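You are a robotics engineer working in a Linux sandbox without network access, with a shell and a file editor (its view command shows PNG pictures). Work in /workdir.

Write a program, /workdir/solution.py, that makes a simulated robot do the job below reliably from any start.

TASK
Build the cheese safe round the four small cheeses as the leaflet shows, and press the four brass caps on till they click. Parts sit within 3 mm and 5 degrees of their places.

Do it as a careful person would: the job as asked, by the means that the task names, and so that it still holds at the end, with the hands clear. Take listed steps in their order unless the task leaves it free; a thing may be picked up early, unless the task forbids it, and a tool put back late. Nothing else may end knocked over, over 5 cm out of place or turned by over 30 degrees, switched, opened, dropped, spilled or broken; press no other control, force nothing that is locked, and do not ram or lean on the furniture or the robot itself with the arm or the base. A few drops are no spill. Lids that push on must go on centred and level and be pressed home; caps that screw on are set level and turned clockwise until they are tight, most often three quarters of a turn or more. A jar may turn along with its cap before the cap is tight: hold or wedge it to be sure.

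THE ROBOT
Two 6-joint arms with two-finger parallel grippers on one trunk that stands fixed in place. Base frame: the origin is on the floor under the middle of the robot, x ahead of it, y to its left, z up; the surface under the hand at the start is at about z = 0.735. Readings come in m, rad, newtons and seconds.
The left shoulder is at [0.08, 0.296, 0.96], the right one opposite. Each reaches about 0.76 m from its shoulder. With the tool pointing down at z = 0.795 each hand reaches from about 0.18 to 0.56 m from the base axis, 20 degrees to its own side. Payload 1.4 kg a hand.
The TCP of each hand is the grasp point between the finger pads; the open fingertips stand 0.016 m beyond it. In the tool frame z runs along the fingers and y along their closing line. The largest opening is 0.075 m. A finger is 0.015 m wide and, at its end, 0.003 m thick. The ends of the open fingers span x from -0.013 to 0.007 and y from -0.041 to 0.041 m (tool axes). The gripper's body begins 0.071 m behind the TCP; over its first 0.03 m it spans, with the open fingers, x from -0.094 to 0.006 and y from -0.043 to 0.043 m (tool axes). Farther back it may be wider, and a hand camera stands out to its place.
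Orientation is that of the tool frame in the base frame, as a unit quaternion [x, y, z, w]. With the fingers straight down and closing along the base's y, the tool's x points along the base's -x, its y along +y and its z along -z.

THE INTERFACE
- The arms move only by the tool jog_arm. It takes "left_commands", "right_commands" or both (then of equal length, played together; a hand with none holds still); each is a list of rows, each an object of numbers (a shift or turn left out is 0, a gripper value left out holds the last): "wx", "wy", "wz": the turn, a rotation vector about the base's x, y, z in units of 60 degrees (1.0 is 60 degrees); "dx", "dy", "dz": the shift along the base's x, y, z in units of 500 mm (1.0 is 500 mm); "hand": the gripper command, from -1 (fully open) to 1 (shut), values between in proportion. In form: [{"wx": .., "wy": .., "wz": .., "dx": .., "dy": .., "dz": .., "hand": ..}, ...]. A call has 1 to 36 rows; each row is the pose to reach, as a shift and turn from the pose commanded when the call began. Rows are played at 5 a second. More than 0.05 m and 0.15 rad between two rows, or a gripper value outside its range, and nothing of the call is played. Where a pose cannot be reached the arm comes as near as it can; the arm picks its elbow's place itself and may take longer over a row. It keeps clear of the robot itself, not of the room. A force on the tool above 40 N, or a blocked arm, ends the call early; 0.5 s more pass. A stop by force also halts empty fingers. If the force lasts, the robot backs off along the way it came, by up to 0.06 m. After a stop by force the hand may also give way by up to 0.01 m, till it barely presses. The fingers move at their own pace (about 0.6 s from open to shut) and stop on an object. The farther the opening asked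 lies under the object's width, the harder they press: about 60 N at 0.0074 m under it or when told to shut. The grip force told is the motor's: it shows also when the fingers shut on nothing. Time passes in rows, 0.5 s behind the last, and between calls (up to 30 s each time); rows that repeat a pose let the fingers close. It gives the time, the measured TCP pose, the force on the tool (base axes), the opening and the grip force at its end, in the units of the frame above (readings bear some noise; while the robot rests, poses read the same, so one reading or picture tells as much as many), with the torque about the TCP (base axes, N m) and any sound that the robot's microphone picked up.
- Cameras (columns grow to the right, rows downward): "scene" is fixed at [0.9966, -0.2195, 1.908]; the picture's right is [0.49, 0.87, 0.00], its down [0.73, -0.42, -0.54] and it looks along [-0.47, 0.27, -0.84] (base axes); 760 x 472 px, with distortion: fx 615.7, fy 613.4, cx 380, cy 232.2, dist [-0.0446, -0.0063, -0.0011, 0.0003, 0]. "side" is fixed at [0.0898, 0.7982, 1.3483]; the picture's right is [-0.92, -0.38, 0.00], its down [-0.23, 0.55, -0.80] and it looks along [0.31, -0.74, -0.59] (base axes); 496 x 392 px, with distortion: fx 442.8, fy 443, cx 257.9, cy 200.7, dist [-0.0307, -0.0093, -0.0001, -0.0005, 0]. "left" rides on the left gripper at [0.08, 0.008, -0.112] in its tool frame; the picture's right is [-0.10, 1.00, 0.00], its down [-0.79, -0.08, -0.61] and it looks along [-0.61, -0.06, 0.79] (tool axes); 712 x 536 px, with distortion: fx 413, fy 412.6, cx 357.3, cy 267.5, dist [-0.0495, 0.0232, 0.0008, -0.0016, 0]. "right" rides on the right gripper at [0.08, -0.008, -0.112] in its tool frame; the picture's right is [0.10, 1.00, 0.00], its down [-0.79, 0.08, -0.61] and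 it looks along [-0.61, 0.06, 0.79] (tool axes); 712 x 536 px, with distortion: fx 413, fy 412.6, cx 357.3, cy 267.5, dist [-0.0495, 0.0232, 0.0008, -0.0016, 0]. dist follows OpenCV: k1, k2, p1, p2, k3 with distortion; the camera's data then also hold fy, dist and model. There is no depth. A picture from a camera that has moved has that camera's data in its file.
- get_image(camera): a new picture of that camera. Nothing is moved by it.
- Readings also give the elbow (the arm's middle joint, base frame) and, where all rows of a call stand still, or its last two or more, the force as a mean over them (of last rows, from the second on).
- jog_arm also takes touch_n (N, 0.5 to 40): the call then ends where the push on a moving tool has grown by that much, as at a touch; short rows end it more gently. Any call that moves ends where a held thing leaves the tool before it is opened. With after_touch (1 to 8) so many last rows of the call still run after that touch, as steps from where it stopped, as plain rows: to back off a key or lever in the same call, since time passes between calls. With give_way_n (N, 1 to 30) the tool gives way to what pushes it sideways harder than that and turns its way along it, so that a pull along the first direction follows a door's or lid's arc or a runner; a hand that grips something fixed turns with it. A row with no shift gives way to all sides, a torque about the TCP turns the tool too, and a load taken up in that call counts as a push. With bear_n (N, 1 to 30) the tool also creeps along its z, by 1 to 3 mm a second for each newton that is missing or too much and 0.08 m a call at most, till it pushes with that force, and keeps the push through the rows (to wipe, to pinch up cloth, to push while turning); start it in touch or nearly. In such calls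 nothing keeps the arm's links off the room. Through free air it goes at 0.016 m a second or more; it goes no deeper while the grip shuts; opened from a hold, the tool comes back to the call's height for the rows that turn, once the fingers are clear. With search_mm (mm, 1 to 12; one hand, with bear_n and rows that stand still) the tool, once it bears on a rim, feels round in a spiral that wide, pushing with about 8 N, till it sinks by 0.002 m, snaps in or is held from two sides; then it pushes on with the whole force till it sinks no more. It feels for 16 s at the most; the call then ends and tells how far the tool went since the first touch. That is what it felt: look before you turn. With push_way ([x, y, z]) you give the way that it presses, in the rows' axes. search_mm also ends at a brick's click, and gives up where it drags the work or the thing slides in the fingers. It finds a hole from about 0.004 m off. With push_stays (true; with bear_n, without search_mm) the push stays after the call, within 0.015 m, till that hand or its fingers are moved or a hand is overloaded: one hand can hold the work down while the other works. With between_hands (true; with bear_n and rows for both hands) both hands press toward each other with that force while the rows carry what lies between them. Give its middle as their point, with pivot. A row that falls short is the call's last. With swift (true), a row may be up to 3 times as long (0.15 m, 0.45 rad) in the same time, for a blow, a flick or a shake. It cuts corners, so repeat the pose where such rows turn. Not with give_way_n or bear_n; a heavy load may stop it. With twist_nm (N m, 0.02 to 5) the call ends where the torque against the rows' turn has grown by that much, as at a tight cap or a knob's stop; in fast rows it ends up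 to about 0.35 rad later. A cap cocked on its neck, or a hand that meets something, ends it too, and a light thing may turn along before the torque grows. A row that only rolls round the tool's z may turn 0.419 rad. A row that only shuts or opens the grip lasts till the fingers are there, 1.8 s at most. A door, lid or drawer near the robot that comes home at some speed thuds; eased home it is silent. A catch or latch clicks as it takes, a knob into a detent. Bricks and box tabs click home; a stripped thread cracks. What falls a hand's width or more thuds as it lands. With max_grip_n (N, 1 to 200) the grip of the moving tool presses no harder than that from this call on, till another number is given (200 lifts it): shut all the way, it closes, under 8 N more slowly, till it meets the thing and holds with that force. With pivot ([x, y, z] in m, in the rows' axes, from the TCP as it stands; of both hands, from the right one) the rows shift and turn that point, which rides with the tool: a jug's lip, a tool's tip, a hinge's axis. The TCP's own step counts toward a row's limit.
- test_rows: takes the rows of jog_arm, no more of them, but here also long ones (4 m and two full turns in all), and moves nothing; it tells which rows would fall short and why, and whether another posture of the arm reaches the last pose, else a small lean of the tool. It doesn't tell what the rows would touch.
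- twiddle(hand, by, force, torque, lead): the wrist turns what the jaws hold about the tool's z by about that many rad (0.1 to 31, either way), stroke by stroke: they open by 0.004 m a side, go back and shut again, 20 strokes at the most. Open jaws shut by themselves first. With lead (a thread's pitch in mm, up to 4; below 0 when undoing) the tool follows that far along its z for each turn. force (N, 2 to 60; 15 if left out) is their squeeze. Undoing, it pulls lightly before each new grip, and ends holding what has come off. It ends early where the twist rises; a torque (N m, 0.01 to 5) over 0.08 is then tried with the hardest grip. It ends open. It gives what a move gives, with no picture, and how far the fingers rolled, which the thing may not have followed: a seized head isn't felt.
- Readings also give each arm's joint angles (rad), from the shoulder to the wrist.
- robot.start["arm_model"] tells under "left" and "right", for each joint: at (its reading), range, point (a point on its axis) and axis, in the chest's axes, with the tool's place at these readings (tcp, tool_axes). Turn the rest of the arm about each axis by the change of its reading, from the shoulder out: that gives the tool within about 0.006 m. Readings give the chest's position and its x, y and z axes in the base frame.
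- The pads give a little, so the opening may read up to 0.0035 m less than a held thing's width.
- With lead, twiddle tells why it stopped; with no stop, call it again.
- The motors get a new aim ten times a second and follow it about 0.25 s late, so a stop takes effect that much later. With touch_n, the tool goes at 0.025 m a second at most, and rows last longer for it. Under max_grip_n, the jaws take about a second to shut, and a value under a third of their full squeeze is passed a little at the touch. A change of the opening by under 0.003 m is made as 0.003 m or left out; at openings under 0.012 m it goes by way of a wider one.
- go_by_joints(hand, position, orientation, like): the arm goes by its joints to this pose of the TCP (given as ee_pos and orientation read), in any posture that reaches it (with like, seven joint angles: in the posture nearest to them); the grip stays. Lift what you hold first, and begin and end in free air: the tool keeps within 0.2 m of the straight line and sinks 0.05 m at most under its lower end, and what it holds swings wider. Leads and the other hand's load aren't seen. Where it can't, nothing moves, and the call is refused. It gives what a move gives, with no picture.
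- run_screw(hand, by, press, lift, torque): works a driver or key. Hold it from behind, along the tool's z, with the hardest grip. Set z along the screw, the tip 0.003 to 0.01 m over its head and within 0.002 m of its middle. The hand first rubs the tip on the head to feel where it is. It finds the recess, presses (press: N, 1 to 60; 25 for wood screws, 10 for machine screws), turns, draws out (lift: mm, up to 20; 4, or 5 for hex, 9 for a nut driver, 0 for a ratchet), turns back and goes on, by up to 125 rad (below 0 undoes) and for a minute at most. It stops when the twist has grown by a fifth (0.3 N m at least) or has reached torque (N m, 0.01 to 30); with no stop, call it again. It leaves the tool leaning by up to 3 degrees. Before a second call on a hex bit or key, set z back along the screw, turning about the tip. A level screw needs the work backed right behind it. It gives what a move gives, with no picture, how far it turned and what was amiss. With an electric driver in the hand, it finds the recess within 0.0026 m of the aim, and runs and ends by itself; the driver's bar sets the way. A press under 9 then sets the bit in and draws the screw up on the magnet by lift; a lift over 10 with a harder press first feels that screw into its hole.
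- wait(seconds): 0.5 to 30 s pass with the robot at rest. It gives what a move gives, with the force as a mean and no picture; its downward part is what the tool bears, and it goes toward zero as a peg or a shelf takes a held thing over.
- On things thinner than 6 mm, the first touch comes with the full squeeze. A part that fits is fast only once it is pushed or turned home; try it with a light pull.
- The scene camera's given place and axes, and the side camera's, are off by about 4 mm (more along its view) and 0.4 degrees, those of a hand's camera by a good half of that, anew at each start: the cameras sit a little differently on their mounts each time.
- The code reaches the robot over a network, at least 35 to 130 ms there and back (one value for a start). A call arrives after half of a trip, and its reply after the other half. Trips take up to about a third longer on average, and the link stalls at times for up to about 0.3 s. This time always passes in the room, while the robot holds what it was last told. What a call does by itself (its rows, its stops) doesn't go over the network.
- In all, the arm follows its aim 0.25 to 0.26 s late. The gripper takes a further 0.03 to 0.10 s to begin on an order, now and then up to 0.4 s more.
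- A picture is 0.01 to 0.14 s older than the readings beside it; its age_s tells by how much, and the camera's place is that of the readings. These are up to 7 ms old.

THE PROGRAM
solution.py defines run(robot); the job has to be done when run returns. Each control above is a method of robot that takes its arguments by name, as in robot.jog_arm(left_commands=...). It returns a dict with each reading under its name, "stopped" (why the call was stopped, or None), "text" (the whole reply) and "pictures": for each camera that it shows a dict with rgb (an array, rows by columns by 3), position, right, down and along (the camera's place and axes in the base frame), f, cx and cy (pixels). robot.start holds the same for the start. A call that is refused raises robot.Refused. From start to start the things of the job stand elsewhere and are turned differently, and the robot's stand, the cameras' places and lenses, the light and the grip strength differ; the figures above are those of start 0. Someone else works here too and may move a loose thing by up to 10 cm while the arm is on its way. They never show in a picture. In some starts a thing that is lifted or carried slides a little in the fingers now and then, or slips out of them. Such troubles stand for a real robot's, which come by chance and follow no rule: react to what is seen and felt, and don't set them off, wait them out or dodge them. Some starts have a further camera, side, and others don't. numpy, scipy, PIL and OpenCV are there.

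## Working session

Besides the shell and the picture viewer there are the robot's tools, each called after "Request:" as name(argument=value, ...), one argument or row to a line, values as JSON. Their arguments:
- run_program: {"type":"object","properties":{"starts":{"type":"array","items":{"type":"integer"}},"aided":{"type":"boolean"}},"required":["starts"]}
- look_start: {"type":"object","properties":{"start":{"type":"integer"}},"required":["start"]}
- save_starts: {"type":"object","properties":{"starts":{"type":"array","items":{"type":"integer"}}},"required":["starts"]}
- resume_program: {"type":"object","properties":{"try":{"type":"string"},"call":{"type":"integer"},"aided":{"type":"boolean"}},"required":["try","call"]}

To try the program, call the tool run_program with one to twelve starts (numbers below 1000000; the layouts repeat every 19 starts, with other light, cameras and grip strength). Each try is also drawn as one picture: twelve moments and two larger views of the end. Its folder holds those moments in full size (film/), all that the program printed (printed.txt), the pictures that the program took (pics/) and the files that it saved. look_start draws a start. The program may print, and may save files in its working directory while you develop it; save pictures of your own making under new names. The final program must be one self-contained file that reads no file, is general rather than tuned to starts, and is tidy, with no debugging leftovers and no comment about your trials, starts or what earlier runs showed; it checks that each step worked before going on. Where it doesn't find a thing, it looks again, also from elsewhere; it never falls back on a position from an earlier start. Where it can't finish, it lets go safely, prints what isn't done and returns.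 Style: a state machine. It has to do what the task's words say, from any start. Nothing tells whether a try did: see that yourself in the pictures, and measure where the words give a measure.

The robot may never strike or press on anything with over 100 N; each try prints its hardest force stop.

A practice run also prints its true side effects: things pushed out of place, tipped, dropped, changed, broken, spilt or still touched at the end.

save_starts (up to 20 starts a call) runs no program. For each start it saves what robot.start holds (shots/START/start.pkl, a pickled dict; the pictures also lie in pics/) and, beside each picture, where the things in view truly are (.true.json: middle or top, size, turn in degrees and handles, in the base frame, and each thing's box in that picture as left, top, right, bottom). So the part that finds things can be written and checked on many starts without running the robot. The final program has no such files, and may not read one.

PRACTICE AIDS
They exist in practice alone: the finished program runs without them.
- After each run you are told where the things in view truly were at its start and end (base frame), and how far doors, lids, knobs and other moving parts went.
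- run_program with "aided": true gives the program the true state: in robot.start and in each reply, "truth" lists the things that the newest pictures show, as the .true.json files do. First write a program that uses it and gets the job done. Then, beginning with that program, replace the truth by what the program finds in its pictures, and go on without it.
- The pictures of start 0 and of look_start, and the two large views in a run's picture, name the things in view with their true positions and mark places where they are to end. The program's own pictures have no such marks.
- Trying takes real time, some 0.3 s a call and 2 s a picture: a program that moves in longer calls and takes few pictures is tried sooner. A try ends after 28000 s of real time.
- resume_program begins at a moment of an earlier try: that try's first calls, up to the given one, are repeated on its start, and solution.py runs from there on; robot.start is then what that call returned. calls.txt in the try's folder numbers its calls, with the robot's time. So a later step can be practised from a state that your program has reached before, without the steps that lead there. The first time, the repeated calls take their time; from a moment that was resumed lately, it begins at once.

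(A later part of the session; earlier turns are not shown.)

View /workdir/runs/003_start0/film.png

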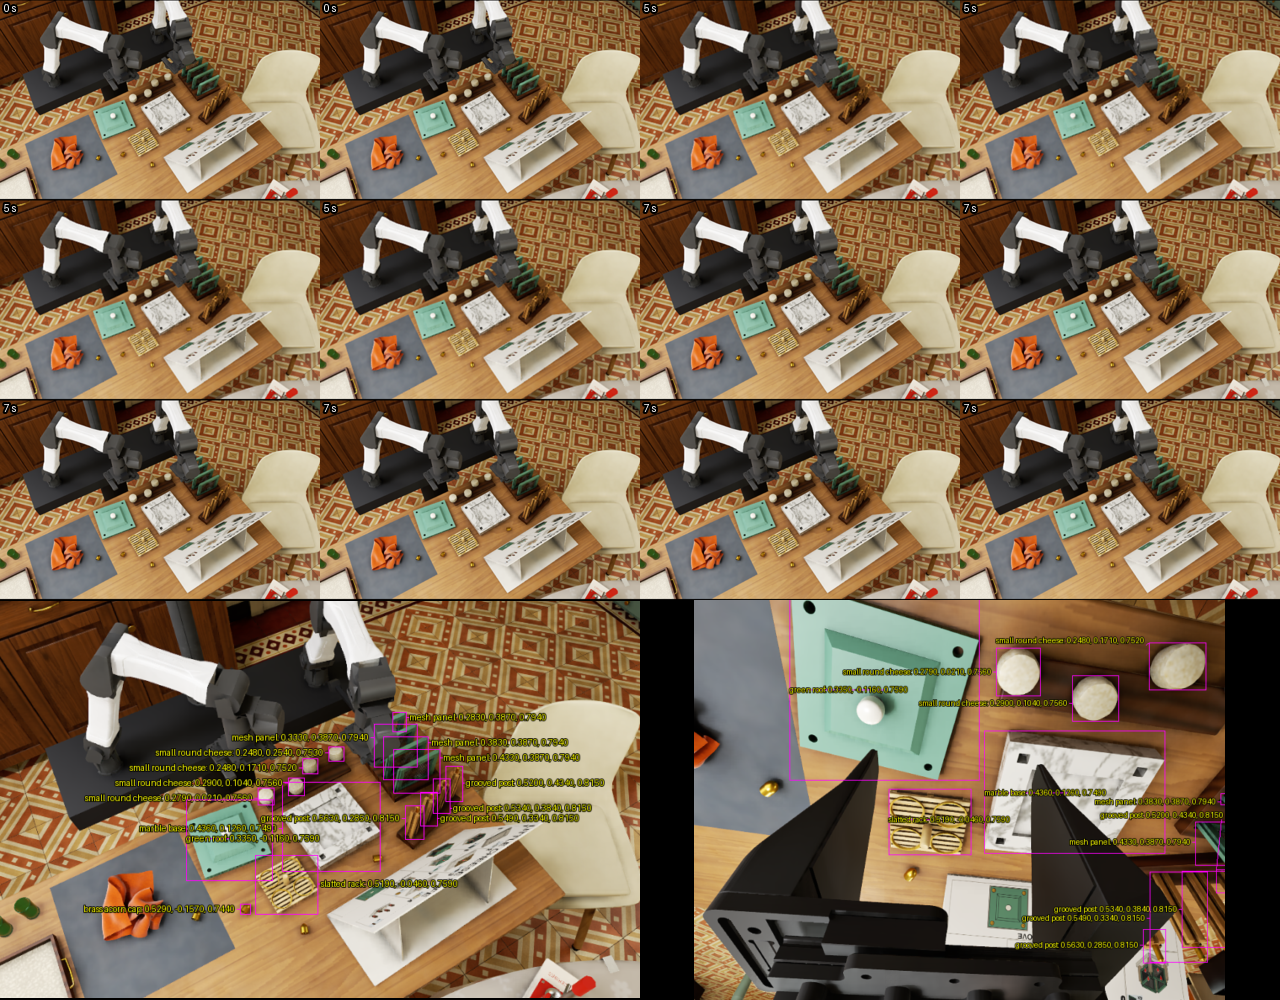

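```bash
cd /workdir; mkdir -p dev; cat > dev/kin_check.py <<'EOF'
import pickle, numpy as np
from scipy.spatial.transform import Rotation as Rot
np.set_printoptions(precision=4,suppress=True,linewidth=200)
for i in (0,1,7,13):
  s=pickle.load(open(f'shots/{i}/start.pkl','rb'))
  for side in ('left','right'):
    m=s['arm_model'][side]; q=np.array(m['at']); P=np.array(m['point']); A=np.array(m['axis']); T=np.array(m['tool_axes']); tcp=np.array(m['tcp'])
    n=A[1]; u=np.cross(n,[0,0,1]); k=np.array([0,0,1.])
    loc=lambda p:np.array([(p-P[0])@u,(p-P[0])@n,p[2]])
    W=P[6]+A[6]*((P[5]-P[6])@A[6])
    l1=loc(P[3])-loc(P[1]); l2=loc(P[4])-loc(P[3]); l3=loc(W)-loc(P[4])
    ang=lambda v:np.arctan2(v[0],v[2])
    a=np.arctan2(u[1],u[0])
    z=T[2]; d=l3/np.linalg.norm(l3)
    x0=A[5] if A[5]@u<0 else -A[5]
    print(side,'a+-q0',round(a+q[0]*(1 if side=='left' else -1),4),'sh',loc(P[1]),'L',np.array([np.linalg.norm(l) for l in(l1,l2,l3)]),'angs',np.array([ang(l1)-q[1],ang(l2)-q[1]-q[3],(ang(l3)-q[1]-q[3]-q[4]+np.pi)%(2*np.pi)-np.pi]),'tcp-W',T@(tcp-W),'yaw',np.array([np.arcsin(z@n),q[5]-np.pi/2]),'roll',np.array([np.arctan2(np.cross(x0,T[0])@z,x0@T[0]),q[6]]), np.array(s[side+'_ee_pos'])-tcp-s['chest position'])
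    p=s['pictures'][side]; Rc=np.array([p['right'],p['down'],p['along']]).T
    Rt=Rot.from_quat(s[side+'_orientation']).as_matrix()
    print('    cam',Rt.T@(p['position']-s[side+'_ee_pos']),(Rt.T@Rc).T.ravel(),p['f'],p['cx'],p['cy'],p['dist'])
EOF
python3 dev/kin_check.py
```

```text
left a+-q0 -0.0 sh [ 0.0199 -0.      0.    ] L [0.264  0.2522 0.074 ] angs [ 0.0004 -0.2404 -0.0006] tcp-W [ 0.044  -0.0001  0.1664] yaw [-0.0085 -0.0086] roll [-0.2123  0.2124] [ 0.0002 -0.0001  0.0003]
    cam [ 0.0796  0.007  -0.1112] [-0.0966  0.9953 -0.001  -0.7875 -0.0769 -0.6115 -0.6088 -0.0583  0.7913] 413.0 357.3 267.5 [-0.0495  0.0232  0.0008 -0.0016  0.    ]
right a+-q0 -0.0001 sh [0.02   0.0001 0.    ] L [0.264  0.2523 0.074 ] angs [-0.0003 -0.2401 -0.0001] tcp-W [ 0.044  -0.0001  0.1663] yaw [-0.0054  0.0054] roll [0.8133 0.8133] [0.0001 0.     0.0002]
    cam [ 0.0802 -0.0082 -0.1119] [ 0.0986  0.9952 -0.0012 -0.7872  0.0772 -0.6118 -0.6088  0.0613  0.7909] 413.0 357.3 267.5 [-0.0495  0.0232  0.0008 -0.0016  0.    ]
left a+-q0 -0.0 sh [ 0.02 -0.    0.  ] L [0.264  0.2523 0.074 ] angs [ 0.0001 -0.2402  0.0003] tcp-W [0.044  0.0001 0.1663] yaw [0.0181 0.0182] roll [ 0.8258 -0.8259] [0.0001 0.0001 0.    ]
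    cam [ 0.08    0.0072 -0.1114] [-0.0959  0.9953 -0.0013 -0.788  -0.0768 -0.6107 -0.608  -0.0577  0.7918] 413.0 357.3 267.5 [-0.0495  0.0232  0.0008 -0.0016  0.    ]
right a+-q0 -0.0001 sh [0.02 0.   0.  ] L [0.264  0.2523 0.074 ] angs [-0.0001 -0.2402  0.0003] tcp-W [ 0.0439 -0.      0.1664] yaw [-0.007  0.007] roll [0.6151 0.615 ] [ 0.0002  0.     -0.0002]
    cam [ 0.0802 -0.0078 -0.1122] [ 0.0993  0.9951 -0.0002 -0.7871  0.0784 -0.6119 -0.6089  0.061   0.791 ] 413.0 357.3 267.5 [-0.0495  0.0232  0.0008 -0.0016  0.    ]
left a+-q0 0.0001 sh [ 0.0199 -0.      0.    ] L [0.264  0.2522 0.0741] angs [ 0.0004 -0.2401 -0.0003] tcp-W [ 0.044  -0.      0.1663] yaw [0.0157 0.0157] roll [ 0.7589 -0.759 ] [ 0.0002  0.     -0.0001]
    cam [ 0.0791  0.0084 -0.1112] [-0.0984  0.9952 -0.0014 -0.7865 -0.0787 -0.6126 -0.6097 -0.0592  0.7904] 413.0 357.3 267.5 [-0.0495  0.0232  0.0008 -0.0016  0.    ]
right a+-q0 0.0 sh [0.02   0.0001 0.    ] L [0.264  0.2522 0.0739] angs [ 0.0002 -0.2404  0.0009] tcp-W [ 0.0439 -0.      0.1664] yaw [ 0.0068 -0.0068] roll [0.6042 0.6042] [0.0002 0.0002 0.0002]
    cam [ 0.0789 -0.0083 -0.1119] [ 0.0976  0.9953 -0.0022 -0.7876  0.0759 -0.6116 -0.6085  0.0615  0.7911] 413.0 357.3 267.5 [-0.0495  0.0232  0.0008 -0.0016  0.    ]
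left a+-q0 0.0 sh [0.02 0.   0.  ] L [0.264  0.2523 0.0739] angs [-0.0002 -0.24   -0.0007] tcp-W [ 0.044  -0.      0.1664] yaw [-0.0073 -0.0073] roll [-0.2693  0.2693] [-0.0002  0.0002 -0.0001]
    cam [ 0.0798  0.0086 -0.1111] [-0.0982  0.9951 -0.0002 -0.7874 -0.0777 -0.6115 -0.6085 -0.0599  0.7912] 413.0 357.3 267.5 [-0.0495  0.0232  0.0008 -0.0016  0.    ]
right a+-q0 0.0001 sh [ 0.02 -0.    0.  ] L [0.264  0.2523 0.074 ] angs [-0.0002 -0.2401  0.0007] tcp-W [ 0.0439 -0.      0.1663] yaw [-0.022  0.022] roll [-0.4546 -0.4547] [-0.0001  0.     -0.0002]
    cam [ 0.0797 -0.0073 -0.1121] [ 0.0978  0.9953 -0.0003 -0.7868  0.077  -0.6125 -0.6094  0.0602  0.7905] 413.0 357.3 267.5 [-0.0495  0.0232  0.0008 -0.0016  0.    ]
```

```bash
cd /workdir; mkdir -p src; cat > dev/lib0.py <<'EOF'
import numpy as np, pickle, cv2
from scipy.spatial.transform import Rotation as Rot
np.set_printoptions(precision=4,suppress=True,linewidth=200)
UP=np.array([0,0,1.])
def rot(v): return cv2.Rodrigues(np.asarray(v,float))[0]
def rotvec(R): return Rot.from_matrix(R).as_rotvec()
def pose(R=None,p=(0,0,0)):
    T=np.eye(4)
    if R is not None: T[:3,:3]=R
    T[:3,3]=p; return T
def inv(T): return pose(T[:3,:3].T,-T[:3,:3].T@T[:3,3])
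def app(T,P): return np.asarray(P)@T[:3,:3].T+T[:3,3]
def rx(a): return rot([a,0,0])
def ry(a): return rot([0,a,0])
def rz(a): return rot([0,0,a])
DOWN=np.diag([-1.,1,-1])
SH={'left':np.array([0.06,0.3,0.96]),'right':np.array([0.06,-0.3,0.96])}
L1,L2,L3,BEND=0.264,0.25225,0.074,0.2402
TCPW=np.array([0.044,0,0.16635])
LO=np.array([-2.5,-1.53589,0.03491,-1.53589,-1.53589,-2.05949]); HI=np.array([2.5,2.05949,3.05433,1.53589,1.53589,2.05949])
def fk(side,q):
    a=rz(q[0]); e=q[1]+q[2]-BEND; t=q[1]+q[2]+q[3]
    W=SH[side]+a@np.array([0.02+L1*np.sin(q[1])+L2*np.sin(e)+L3*np.sin(t),0,L1*np.cos(q[1])+L2*np.cos(e)+L3*np.cos(t)])
    R=a@ry(t)@rx(-q[4])@rz(q[5])
    return pose(R,W+R@TCPW)
def ik(side,T):
    R=T[:3,:3]; W=T[:3,3]-R@TCPW-SH[side]
    a=np.arctan2(W[1],W[0]); M=rz(-a)@R
    yaw=np.arcsin(np.clip(M[1,2],-1,1)); t=np.arctan2(M[0,2],M[2,2])%(2*np.pi)
    N=(ry(t)@rx(-yaw)).T@M; roll=np.arctan2(N[1,0],N[0,0])
    u=np.hypot(W[0],W[1])-0.02-L3*np.sin(t); v=W[2]-L3*np.cos(t)
    c=(u*u+v*v-L1*L1-L2*L2)/(2*L1*L2)
    if abs(c)>1: return None
    b=np.arccos(c); q1=np.arctan2(u,v)-np.arctan2(L2*np.sin(b),L1+L2*c)
    q=np.array([a,q1,b+BEND,t-q1-b-BEND,yaw,roll])
    return q if np.all((q>LO)&(q<HI)) else None
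def read_q(r,side):
    j=r[side+'_joint angles']; s=1 if side=='right' else -1
    return np.array([s*j[0],j[1],j[3],j[4],-s*(j[5]-np.pi/2),s*j[6]])
def read_T(r,side): return pose(Rot.from_quat(r[side+'_orientation']).as_matrix(),r[side+'_ee_pos'])
def cam_T(p):
    R=np.array([p['right'],p['down'],p['along']]).T; U,_,V=np.linalg.svd(R); return pose(U@V,p['position'])
def tool(p,head=0,tilt=0,side_tilt=0):
    return pose(rz(np.radians(head))@ry(-np.radians(tilt))@rx(np.radians(side_tilt))@DOWN,p)
class Arm:
    def __init__(s,robot,side):
        s.robot=robot; s.side=side; s.r=robot.start; s.cmd=read_T(s.r,side); s.log=[]
    def rows(s,poses,hand=None):
        out=[]
        for T in poses:
            d=(T[:3,3]-s.cmd[:3,3])/0.5; w=rotvec(T[:3,:3]@s.cmd[:3,:3].T)/(np.pi/3)
            row=dict(zip(('dx','dy','dz','wx','wy','wz'),map(float,np.r_[d,w])))
            if hand is not None: row['hand']=float(hand)
            out.append(row)
        return out
    def jog(s,poses,hand=None,**kw):
        s.r=s.robot.jog_arm(**{s.side+'_commands':s.rows(poses,hand)},**kw); s.cmd=poses[-1]
        if s.r['stopped']: print('STOP',s.r['stopped'])
        return s.r
    def line(s,T,step=0.04,hold=1,**kw):
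        d=T[:3,3]-s.cmd[:3,3]; w=rotvec(T[:3,:3]@s.cmd[:3,:3].T)
        n=int(max(1,np.ceil(np.linalg.norm(d)/step),np.ceil(np.linalg.norm(w)/0.13)))
        P=[pose(rot(w*k/n)@s.cmd[:3,:3],s.cmd[:3,3]+d*k/n) for k in range(1,n+1)]+[T]*hold
        while P:
            s.jog(P[:36],**kw); P=P[36:]
        return s.r
    def sync(s,T):
        s.r=s.robot.go_by_joints(hand=s.side,position=[float(v) for v in T[:3,3]],orientation=[float(v) for v in Rot.from_matrix(T[:3,:3]).as_quat()]); s.cmd=T
    def grip(s,opening,**kw): return s.jog([s.cmd],hand=1-2*opening/0.075,**kw)
    def err(s):
        T=read_T(s.r,s.side); return np.r_[(T[:3,3]-s.cmd[:3,3])*1000,np.degrees(rotvec(T[:3,:3]@s.cmd[:3,:3].T))]
    def look(s,cam=None,tag=''):
        r=s.robot.get_image(camera=cam or s.side); p=r['pictures'][cam or s.side]
        rec=dict(tag=tag,side=s.side,cam=cam or s.side,pic=p,r={k:v for k,v in r.items() if k!='pictures'},last={k:v for k,v in s.r.items() if k!='pictures'},cmd=s.cmd)
        s.log.append(rec); return rec
EOF
cat > dev/t.py <<'EOF'
import sys; sys.path.insert(0,'/workdir/dev')
from lib0 import *
for i in (0,1,7,13):
  s=pickle.load(open(f'shots/{i}/start.pkl','rb'))
  for side in('left','right'):
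    q=read_q(s,side);T=read_T(s,side); print(np.abs(fk(side,q)-T).max(), ik(side,T)-q)
ims=[pickle.load(open(f'shots/{i}/start.pkl','rb'))['pictures'] for i in range(19)]
for side in ('left','right'):
    for i in range(19):
        p=ims[i][side]; print(i,side,p['f'],p['cx'],p['cy'],p['dist']) if i<19 and side=='left' else 0
    cv2.imwrite(f'v/mean_{side}.png',np.mean([m[side]['rgb'] for m in ims],0).astype(np.uint8)[:,:,::-1])
cv2.imwrite('v/mean.png',np.hstack([cv2.imread('v/mean_left.png'),cv2.imread('v/mean_right.png')]))
EOF
python3 dev/t.py
```

```text
0.001978002730914215 [-0.0012 -0.0003 -0.0016  0.0006  0.0003  0.0007]
0.0010636083172228875 [ 0.0012 -0.0004  0.0002 -0.0006 -0.0006  0.0011]
0.0009086347850219953 [ 0.0018  0.002  -0.0036  0.0012 -0.0007  0.0009]
0.001974101688106091 [-0.0008  0.0009 -0.0018 -0.0002  0.0003  0.0012]
0.0012814184457343135 [-0.0009  0.0013  0.0006 -0.0006  0.0005 -0.002 ]
0.0007218814102017967 [ 0.0005  0.0015 -0.0019  0.001  -0.0005  0.0005]
0.002013952140667584 [ 0.001  -0.0007  0.0009 -0.0007 -0.0004 -0.001 ]
0.0007540347155667228 [ 0.0013  0.001  -0.0005  0.0003 -0.0002  0.0013]
0 left 413.0 357.3 267.5 [-0.0495  0.0232  0.0008 -0.0016  0.    ]
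1 left 413.0 357.3 267.5 [-0.0495  0.0232  0.0008 -0.0016  0.    ]
2 left 413.0 357.3 267.5 [-0.0495  0.0232  0.0008 -0.0016  0.    ]
3 left 413.0 357.3 267.5 [-0.0495  0.0232  0.0008 -0.0016  0.    ]
4 left 413.0 357.3 267.5 [-0.0495  0.0232  0.0008 -0.0016  0.    ]
5 left 413.0 357.3 267.5 [-0.0495  0.0232  0.0008 -0.0016  0.    ]
6 left 413.0 357.3 267.5 [-0.0495  0.0232  0.0008 -0.0016  0.    ]
7 left 413.0 357.3 267.5 [-0.0495  0.0232  0.0008 -0.0016  0.    ]
8 left 413.0 357.3 267.5 [-0.0495  0.0232  0.0008 -0.0016  0.    ]
9 left 413.0 357.3 267.5 [-0.0495  0.0232  0.0008 -0.0016  0.    ]
10 left 413.0 357.3 267.5 [-0.0495  0.0232  0.0008 -0.0016  0.    ]
11 left 413.0 357.3 267.5 [-0.0495  0.0232  0.0008 -0.0016  0.    ]
12 left 413.0 357.3 267.5 [-0.0495  0.0232  0.0008 -0.0016  0.    ]
13 left 413.0 357.3 267.5 [-0.0495  0.0232  0.0008 -0.0016  0.    ]
14 left 413.0 357.3 267.5 [-0.0495  0.0232  0.0008 -0.0016  0.    ]
15 left 413.0 357.3 267.5 [-0.0495  0.0232  0.0008 -0.0016  0.    ]
16 left 413.0 357.3 267.5 [-0.0495  0.0232  0.0008 -0.0016  0.    ]
17 left 413.0 357.3 267.5 [-0.0495  0.0232  0.0008 -0.0016  0.    ]
18 left 413.0 357.3 267.5 [-0.0495  0.0232  0.0008 -0.0016  0.    ]
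```

View /workdir/v/mean.png

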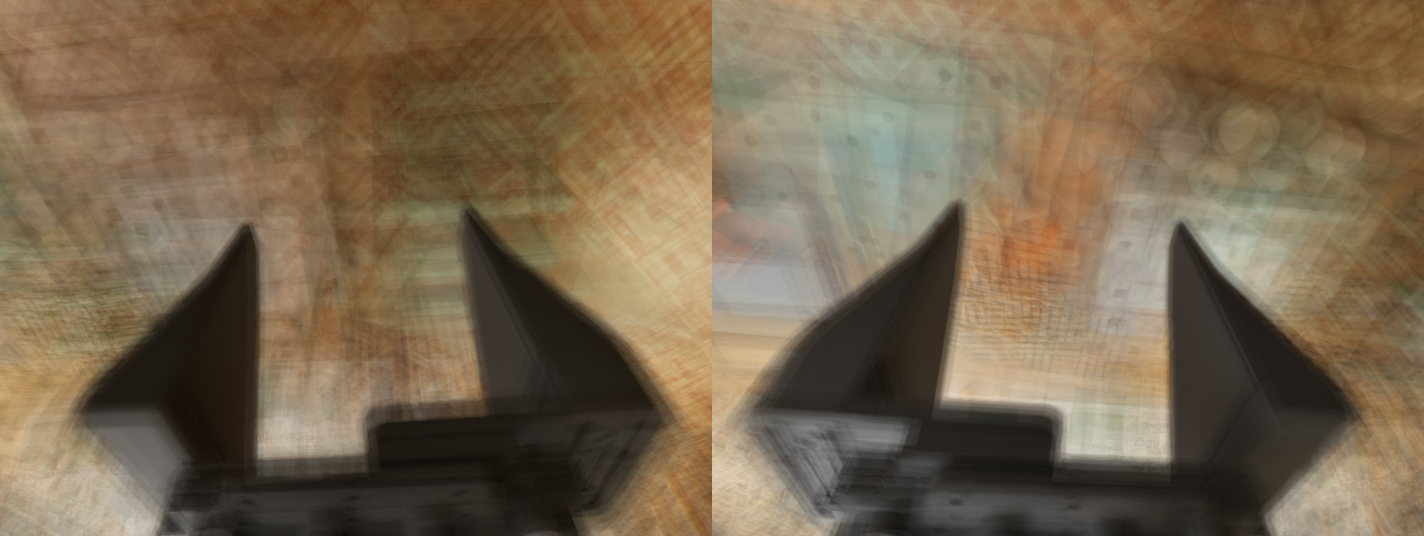

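```bash
cd /workdir; cat > solution.py <<'EOF'
import sys; sys.path.insert(0,'/workdir/dev')
from lib0 import *
def run(robot):
    L=Arm(robot,'left'); R=Arm(robot,'right')
    L.sync(L.cmd); R.sync(tool([0.28,-0.25,0.96]))
    def go(A,T,tag):
        if ik(A.side,T) is None: print('no ik',tag); return
        A.line(T,hold=2); A.look(tag=tag); print(len(A.log)-1,A.side,tag,A.err(),A.r[A.side+'_wrist_force'])
    go(L,tool([0.40,0.126,0.96]),'base')
    go(L,tool([0.46,0.126,0.93]),'base')
    go(L,tool([0.46,0.126,0.86]),'base')
    go(L,tool([0.48,0.10,0.81]),'base')
    go(L,tool([0.40,0.08,0.80]),'base')
    go(L,tool([0.46,0.126,0.86],tilt=20),'base')
    go(L,tool([0.46,0.126,0.86],tilt=35,head=-20),'base')
    go(L,tool([0.44,0.10,0.88],head=-80),'base')
    go(L,tool([0.44,0.126,0.93],head=60),'base')
    go(L,tool([0.44,0.2,0.96],head=30),'base')
    go(L,tool([0.53,0.30,0.94],tilt=20),'post')
    go(L,tool([0.55,0.30,0.925],tilt=30,head=16),'post')
    go(L,tool([0.55,0.36,0.93],tilt=45,head=16),'post')
    go(L,tool([0.45,0.36,0.96],head=0),'panel')
    go(L,tool([0.36,0.38,0.93],head=0),'panel')
    go(L,tool([0.30,0.38,0.89],head=0),'panel')
    go(L,tool([0.36,0.34,0.90],head=85),'panel')
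    go(L,tool([0.36,0.38,0.90],head=85,tilt=20),'panel')
    go(L,tool([0.36,0.38,0.96],head=0),'panel')
    go(L,tool([0.28,0.16,0.96],head=0),'cheese')
    go(L,tool([0.30,0.14,0.83],head=0),'cheese')
    go(L,tool([0.30,0.30,0.98],head=0),'park')
    go(R,tool([0.36,-0.12,0.96]),'roof')
    go(R,tool([0.38,-0.12,0.86]),'roof')
    go(R,tool([0.36,-0.12,0.82],head=40),'roof')
    go(R,tool([0.36,-0.12,0.84],head=20,tilt=30),'roof')
    go(R,tool([0.48,-0.05,0.90],head=20,tilt=10),'rack')
    go(R,tool([0.54,-0.03,0.83],head=20,tilt=20),'rack')
    go(R,tool([0.52,-0.046,0.81],head=0,tilt=35),'rack')
    go(R,tool([0.52,-0.046,0.82],head=70,tilt=10),'rack')
    go(R,tool([0.53,-0.157,0.82],head=0,tilt=10),'cap')
    go(R,tool([0.535,-0.157,0.77],head=30,tilt=10),'cap')
    go(R,tool([0.535,-0.157,0.77],head=-50,tilt=20),'cap')
    go(R,tool([0.535,-0.157,0.77],head=100,tilt=20),'cap')
    go(R,tool([0.40,-0.12,0.96],head=30),'up')
    go(R,tool([0.56,0.0,1.05],head=10,tilt=55),'leaflet')
    go(R,tool([0.30,-0.10,1.0],head=90,tilt=60),'grip')
    go(L,tool([0.32,0.12,0.92],head=0),'g'); R.look(tag='grip')
    go(L,tool([0.32,0.12,0.92],head=-90),'g'); R.look(tag='grip')
    go(L,tool([0.32,0.16,0.92],head=70),'g'); R.look(tag='grip')
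    L.grip(0.0); R.look(tag='grip'); L.look(tag='shut')
    L.grip(0.02); R.look(tag='grip'); L.look(tag='20')
    pickle.dump(dict(L=L.log,R=R.log),open('log.pkl','wb'))
EOF
cat > dev/sheet.py <<'EOF'
import sys,pickle,cv2,numpy as np
def sheet(ims,out,cols=3,scale=1.0,labels=None):
    ims=[np.ascontiguousarray(cv2.resize(i,None,fx=scale,fy=scale,interpolation=cv2.INTER_AREA if scale<1 else cv2.INTER_CUBIC)) for i in ims]
    h=max(i.shape[0] for i in ims); w=max(i.shape[1] for i in ims); rows=-(-len(ims)//cols)
    S=np.zeros((rows*h,cols*w,3),np.uint8)
    for k,i in enumerate(ims):
        if labels: cv2.putText(i,str(labels[k]),(5,i.shape[0]-8),0,0.6,(0,255,255),2)
        S[k//cols*h:k//cols*h+i.shape[0],k%cols*w:k%cols*w+i.shape[1]]=i
    cv2.imwrite(out,S[:,:,::-1])
EOF
```

```text
(no output)
```

Request:
run_program(
  starts=[0],
)

```text
start 0: the program ran to its end; ended at 98 s after 89 calls; force stops 0; side effects: none; picture: runs/004_start0/film.png
truly, at the start (base frame, m): marble base middle [0.436, 0.126, 0.749], turned -87.0 degrees; grooved post middle [0.52, 0.434, 0.815], turned -74.0 degrees; grooved post middle [0.534, 0.384, 0.815], turned -74.0 degrees; grooved post middle [0.549, 0.334, 0.815], turned -74.0 degrees; grooved post middle [0.563, 0.285, 0.815], turned -74.0 degrees; slatted rack middle [0.519, -0.046, 0.759], turned 92.0 degrees; small round cheese middle [0.248, 0.254, 0.753], turned -24.0 degrees; small round cheese middle [0.248, 0.171, 0.752], turned 14.0 degrees; small round cheese middle [0.29, 0.104, 0.756], turned 52.0 degrees; small round cheese middle [0.279, 0.021, 0.756], turned 78.0 degrees; mesh panel middle [0.283, 0.387, 0.794], turned -90.0 degrees; mesh panel middle [0.333, 0.387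, 0.794], turned -90.0 degrees; mesh panel middle [0.383, 0.387, 0.794], turned -90.0 degrees; mesh panel middle [0.433, 0.387, 0.794], turned -90.0 degrees; green roof middle [0.335, -0.116, 0.759], turned -97.0 degrees; brass acorn cap middle [0.529, -0.157, 0.744], turned 120.0 degrees
truly, at the end (base frame, m): marble base middle [0.436, 0.126, 0.749], turned -87.0 degrees; grooved post middle [0.52, 0.434, 0.815], turned -74.0 degrees; grooved post middle [0.534, 0.384, 0.815], turned -74.0 degrees; grooved post middle [0.549, 0.334, 0.815], turned -74.0 degrees; grooved post middle [0.563, 0.285, 0.815], turned -74.0 degrees; slatted rack middle [0.519, -0.046, 0.759], turned 92.0 degrees; small round cheese middle [0.248, 0.254, 0.753], turned -24.0 degrees; small round cheese middle [0.248, 0.171, 0.752], turned 14.0 degrees; small round cheese middle [0.29, 0.104, 0.756], turned 52.0 degrees; small round cheese middle [0.279, 0.021, 0.756], turned 78.0 degrees; mesh panel middle [0.283, 0.387, 0.794], turned -90.0 degrees; mesh panel middle [0.333, 0.387, 0.794], turned -90.0 degrees; mesh panel middle [0.383, 0.387, 0.794], turned -90.0 degrees; mesh panel middle [0.433, 0.387, 0.794], turned -90.0 degrees; green roof middle [0.335, -0.116, 0.759], turned -97.0 degrees; brass acorn cap middle [0.529, -0.157, 0.744], turned 120.0 degrees
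t base [-1.1     0.2    -3.      0.267   0.6833 -0.4108] [1.1, -1.1, 0.3]
9 left base [ 0.2    -2.3     0.8     0.1186 -0.4426  0.1285] [-1.6, 0.5, -0.2]
10 left post [-0.1    -0.5     1.1     0.2058 -0.0359  0.1526] [-0.3, 0.8, -1.0]
11 left post [-1.1     1.3    -4.2    -0.0326  0.5202 -0.1624] [1.0, -0.2, -0.2]
12 left post [-0.6    -0.6    -2.5    -0.0926  0.4595  0.2938] [2.5, -0.5, 0.3]
13 left panel [-0.6    -1.      1.3     0.2292 -0.3438  0.    ] [-3.2, -0.8, -1.3]
14 left panel [ 0.7    -0.8     0.7     0.      0.8021  0.1146] [1.4, -1.3, -0.1]
15 left panel [ 0.3    -1.5     1.2     0.1146  0.573   0.    ] [1.3, -0.1, 0.5]
16 left panel [ 0.4     0.6    -2.6     0.      0.     -0.1058] [0.2, 0.8, -0.7]
17 left panel [-0.3    -0.7    -1.5    -0.3252  0.3708 -0.2909] [0.9, -0.1, 0.5]
18 left panel [ 0.2     1.9     0.4     0.3438 -0.3438  0.4584] [-1.7, -0.4, -0.4]
19 left cheese [-3.2     2.5     0.1    -0.2292  0.573   0.    ] [0.0, 0.7, -0.6]
20 left cheese [-0.1     0.8     1.9    -0.4584  0.1146  0.    ] [-0.1, 0.2, 0.6]
21 left park [ 1.7    -0.7    -0.9     0.      0.3438  0.    ] [0.7, 0.1, -0.2]
0 right roof [ 4.2     0.5     0.1    -0.1146 -0.573   0.2292] [-1.0, -1.2, -0.3]
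1 right roof [ 1.3     0.3     1.7    -0.2292 -0.4584  0.1146] [0.2, -0.5, 0.0]
2 right roof [ 1.     -0.2     2.5     0.0392 -0.1077 -0.4842] [1.3, -0.4, 1.2]
3 right roof [ 0.6    -0.6    -0.8     0.1883  0.4925  0.3421] [1.5, 1.1, 0.1]
4 right rack [ 0.3     0.5     4.1    -0.1473 -0.6254  0.085 ] [-4.1, -1.2, -0.5]
5 right rack [-1.6     2.7     0.7     0.2243  0.0438 -0.079 ] [0.6, 1.9, 0.5]
6 right rack [-1.2    -0.9    -4.5    -0.3623  0.4492  0.0059] [0.2, 0.3, -1.1]
no ik rack
7 right cap [ 1.8    -1.4     1.4    -0.0842 -0.6689 -0.3523] [-0.7, -0.3, 0.3]
8 right cap [-0.9    -3.2    -0.4    -0.3851  0.055  -0.6158] [-2.8, -0.9, -0.1]
9 right cap [-1.2    -0.6    -0.7     0.1533  0.2348  0.0292] [-1.5, -0.3, 0.5]
10 right cap [ 0.4     0.      2.      0.0633 -0.4877 -0.2041] [-2.4, 0.1, 0.1]
11 right up [ 0.7     0.7    -2.6    -0.089   0.332   0.0178] [-0.7, 0.8, 0.5]
12 right leaflet [-1.6    -1.5     3.7     0.2059 -0.1186  0.0623] [1.5, 0.9, 1.6]
13 right grip [-0.1    -0.8    -1.4    -0.1987 -0.0702 -0.0405] [1.0, 0.0, -0.3]
22 left g [-2.9     0.2     0.5    -0.3438  0.4584  0.    ] [-0.8, 1.1, 0.2]
23 left g [-0.5     1.6    -1.5     0.162   0.3239  0.4049] [1.2, -0.7, -0.2]
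24 left g [-0.9    -0.7    -0.8     0.1877  0.1314 -0.5227] [0.3, -1.0, 0.3]
```

```bash
cd /workdir; cat > dev/t.py <<'EOF'
import sys; sys.path.insert(0,'/workdir/dev')
from lib0 import *; from sheet import sheet
d=pickle.load(open('runs/004_start0/log.pkl','rb'))
L,R=d['L'],d['R']
def S(lst,nm,idx,out,**k): sheet([lst[i]['pic']['rgb'] for i in idx],out,labels=[nm+str(i) for i in idx],**k)
S(L,'L',[1,3,4,7],'v/a.png',cols=2)
S(L,'L',[10,12,14,15,16,20],'v/b.png',cols=2)
S(R,'R',[1,3,5,6,8,9],'v/c.png',cols=2)
S(R,'R',[12,14,15,16,17,18],'v/d.png',cols=2)
print(L[0]['r'].keys())
EOF
python3 dev/t.py
```

```text
dict_keys(['stopped', 'text', 'taken'])
```

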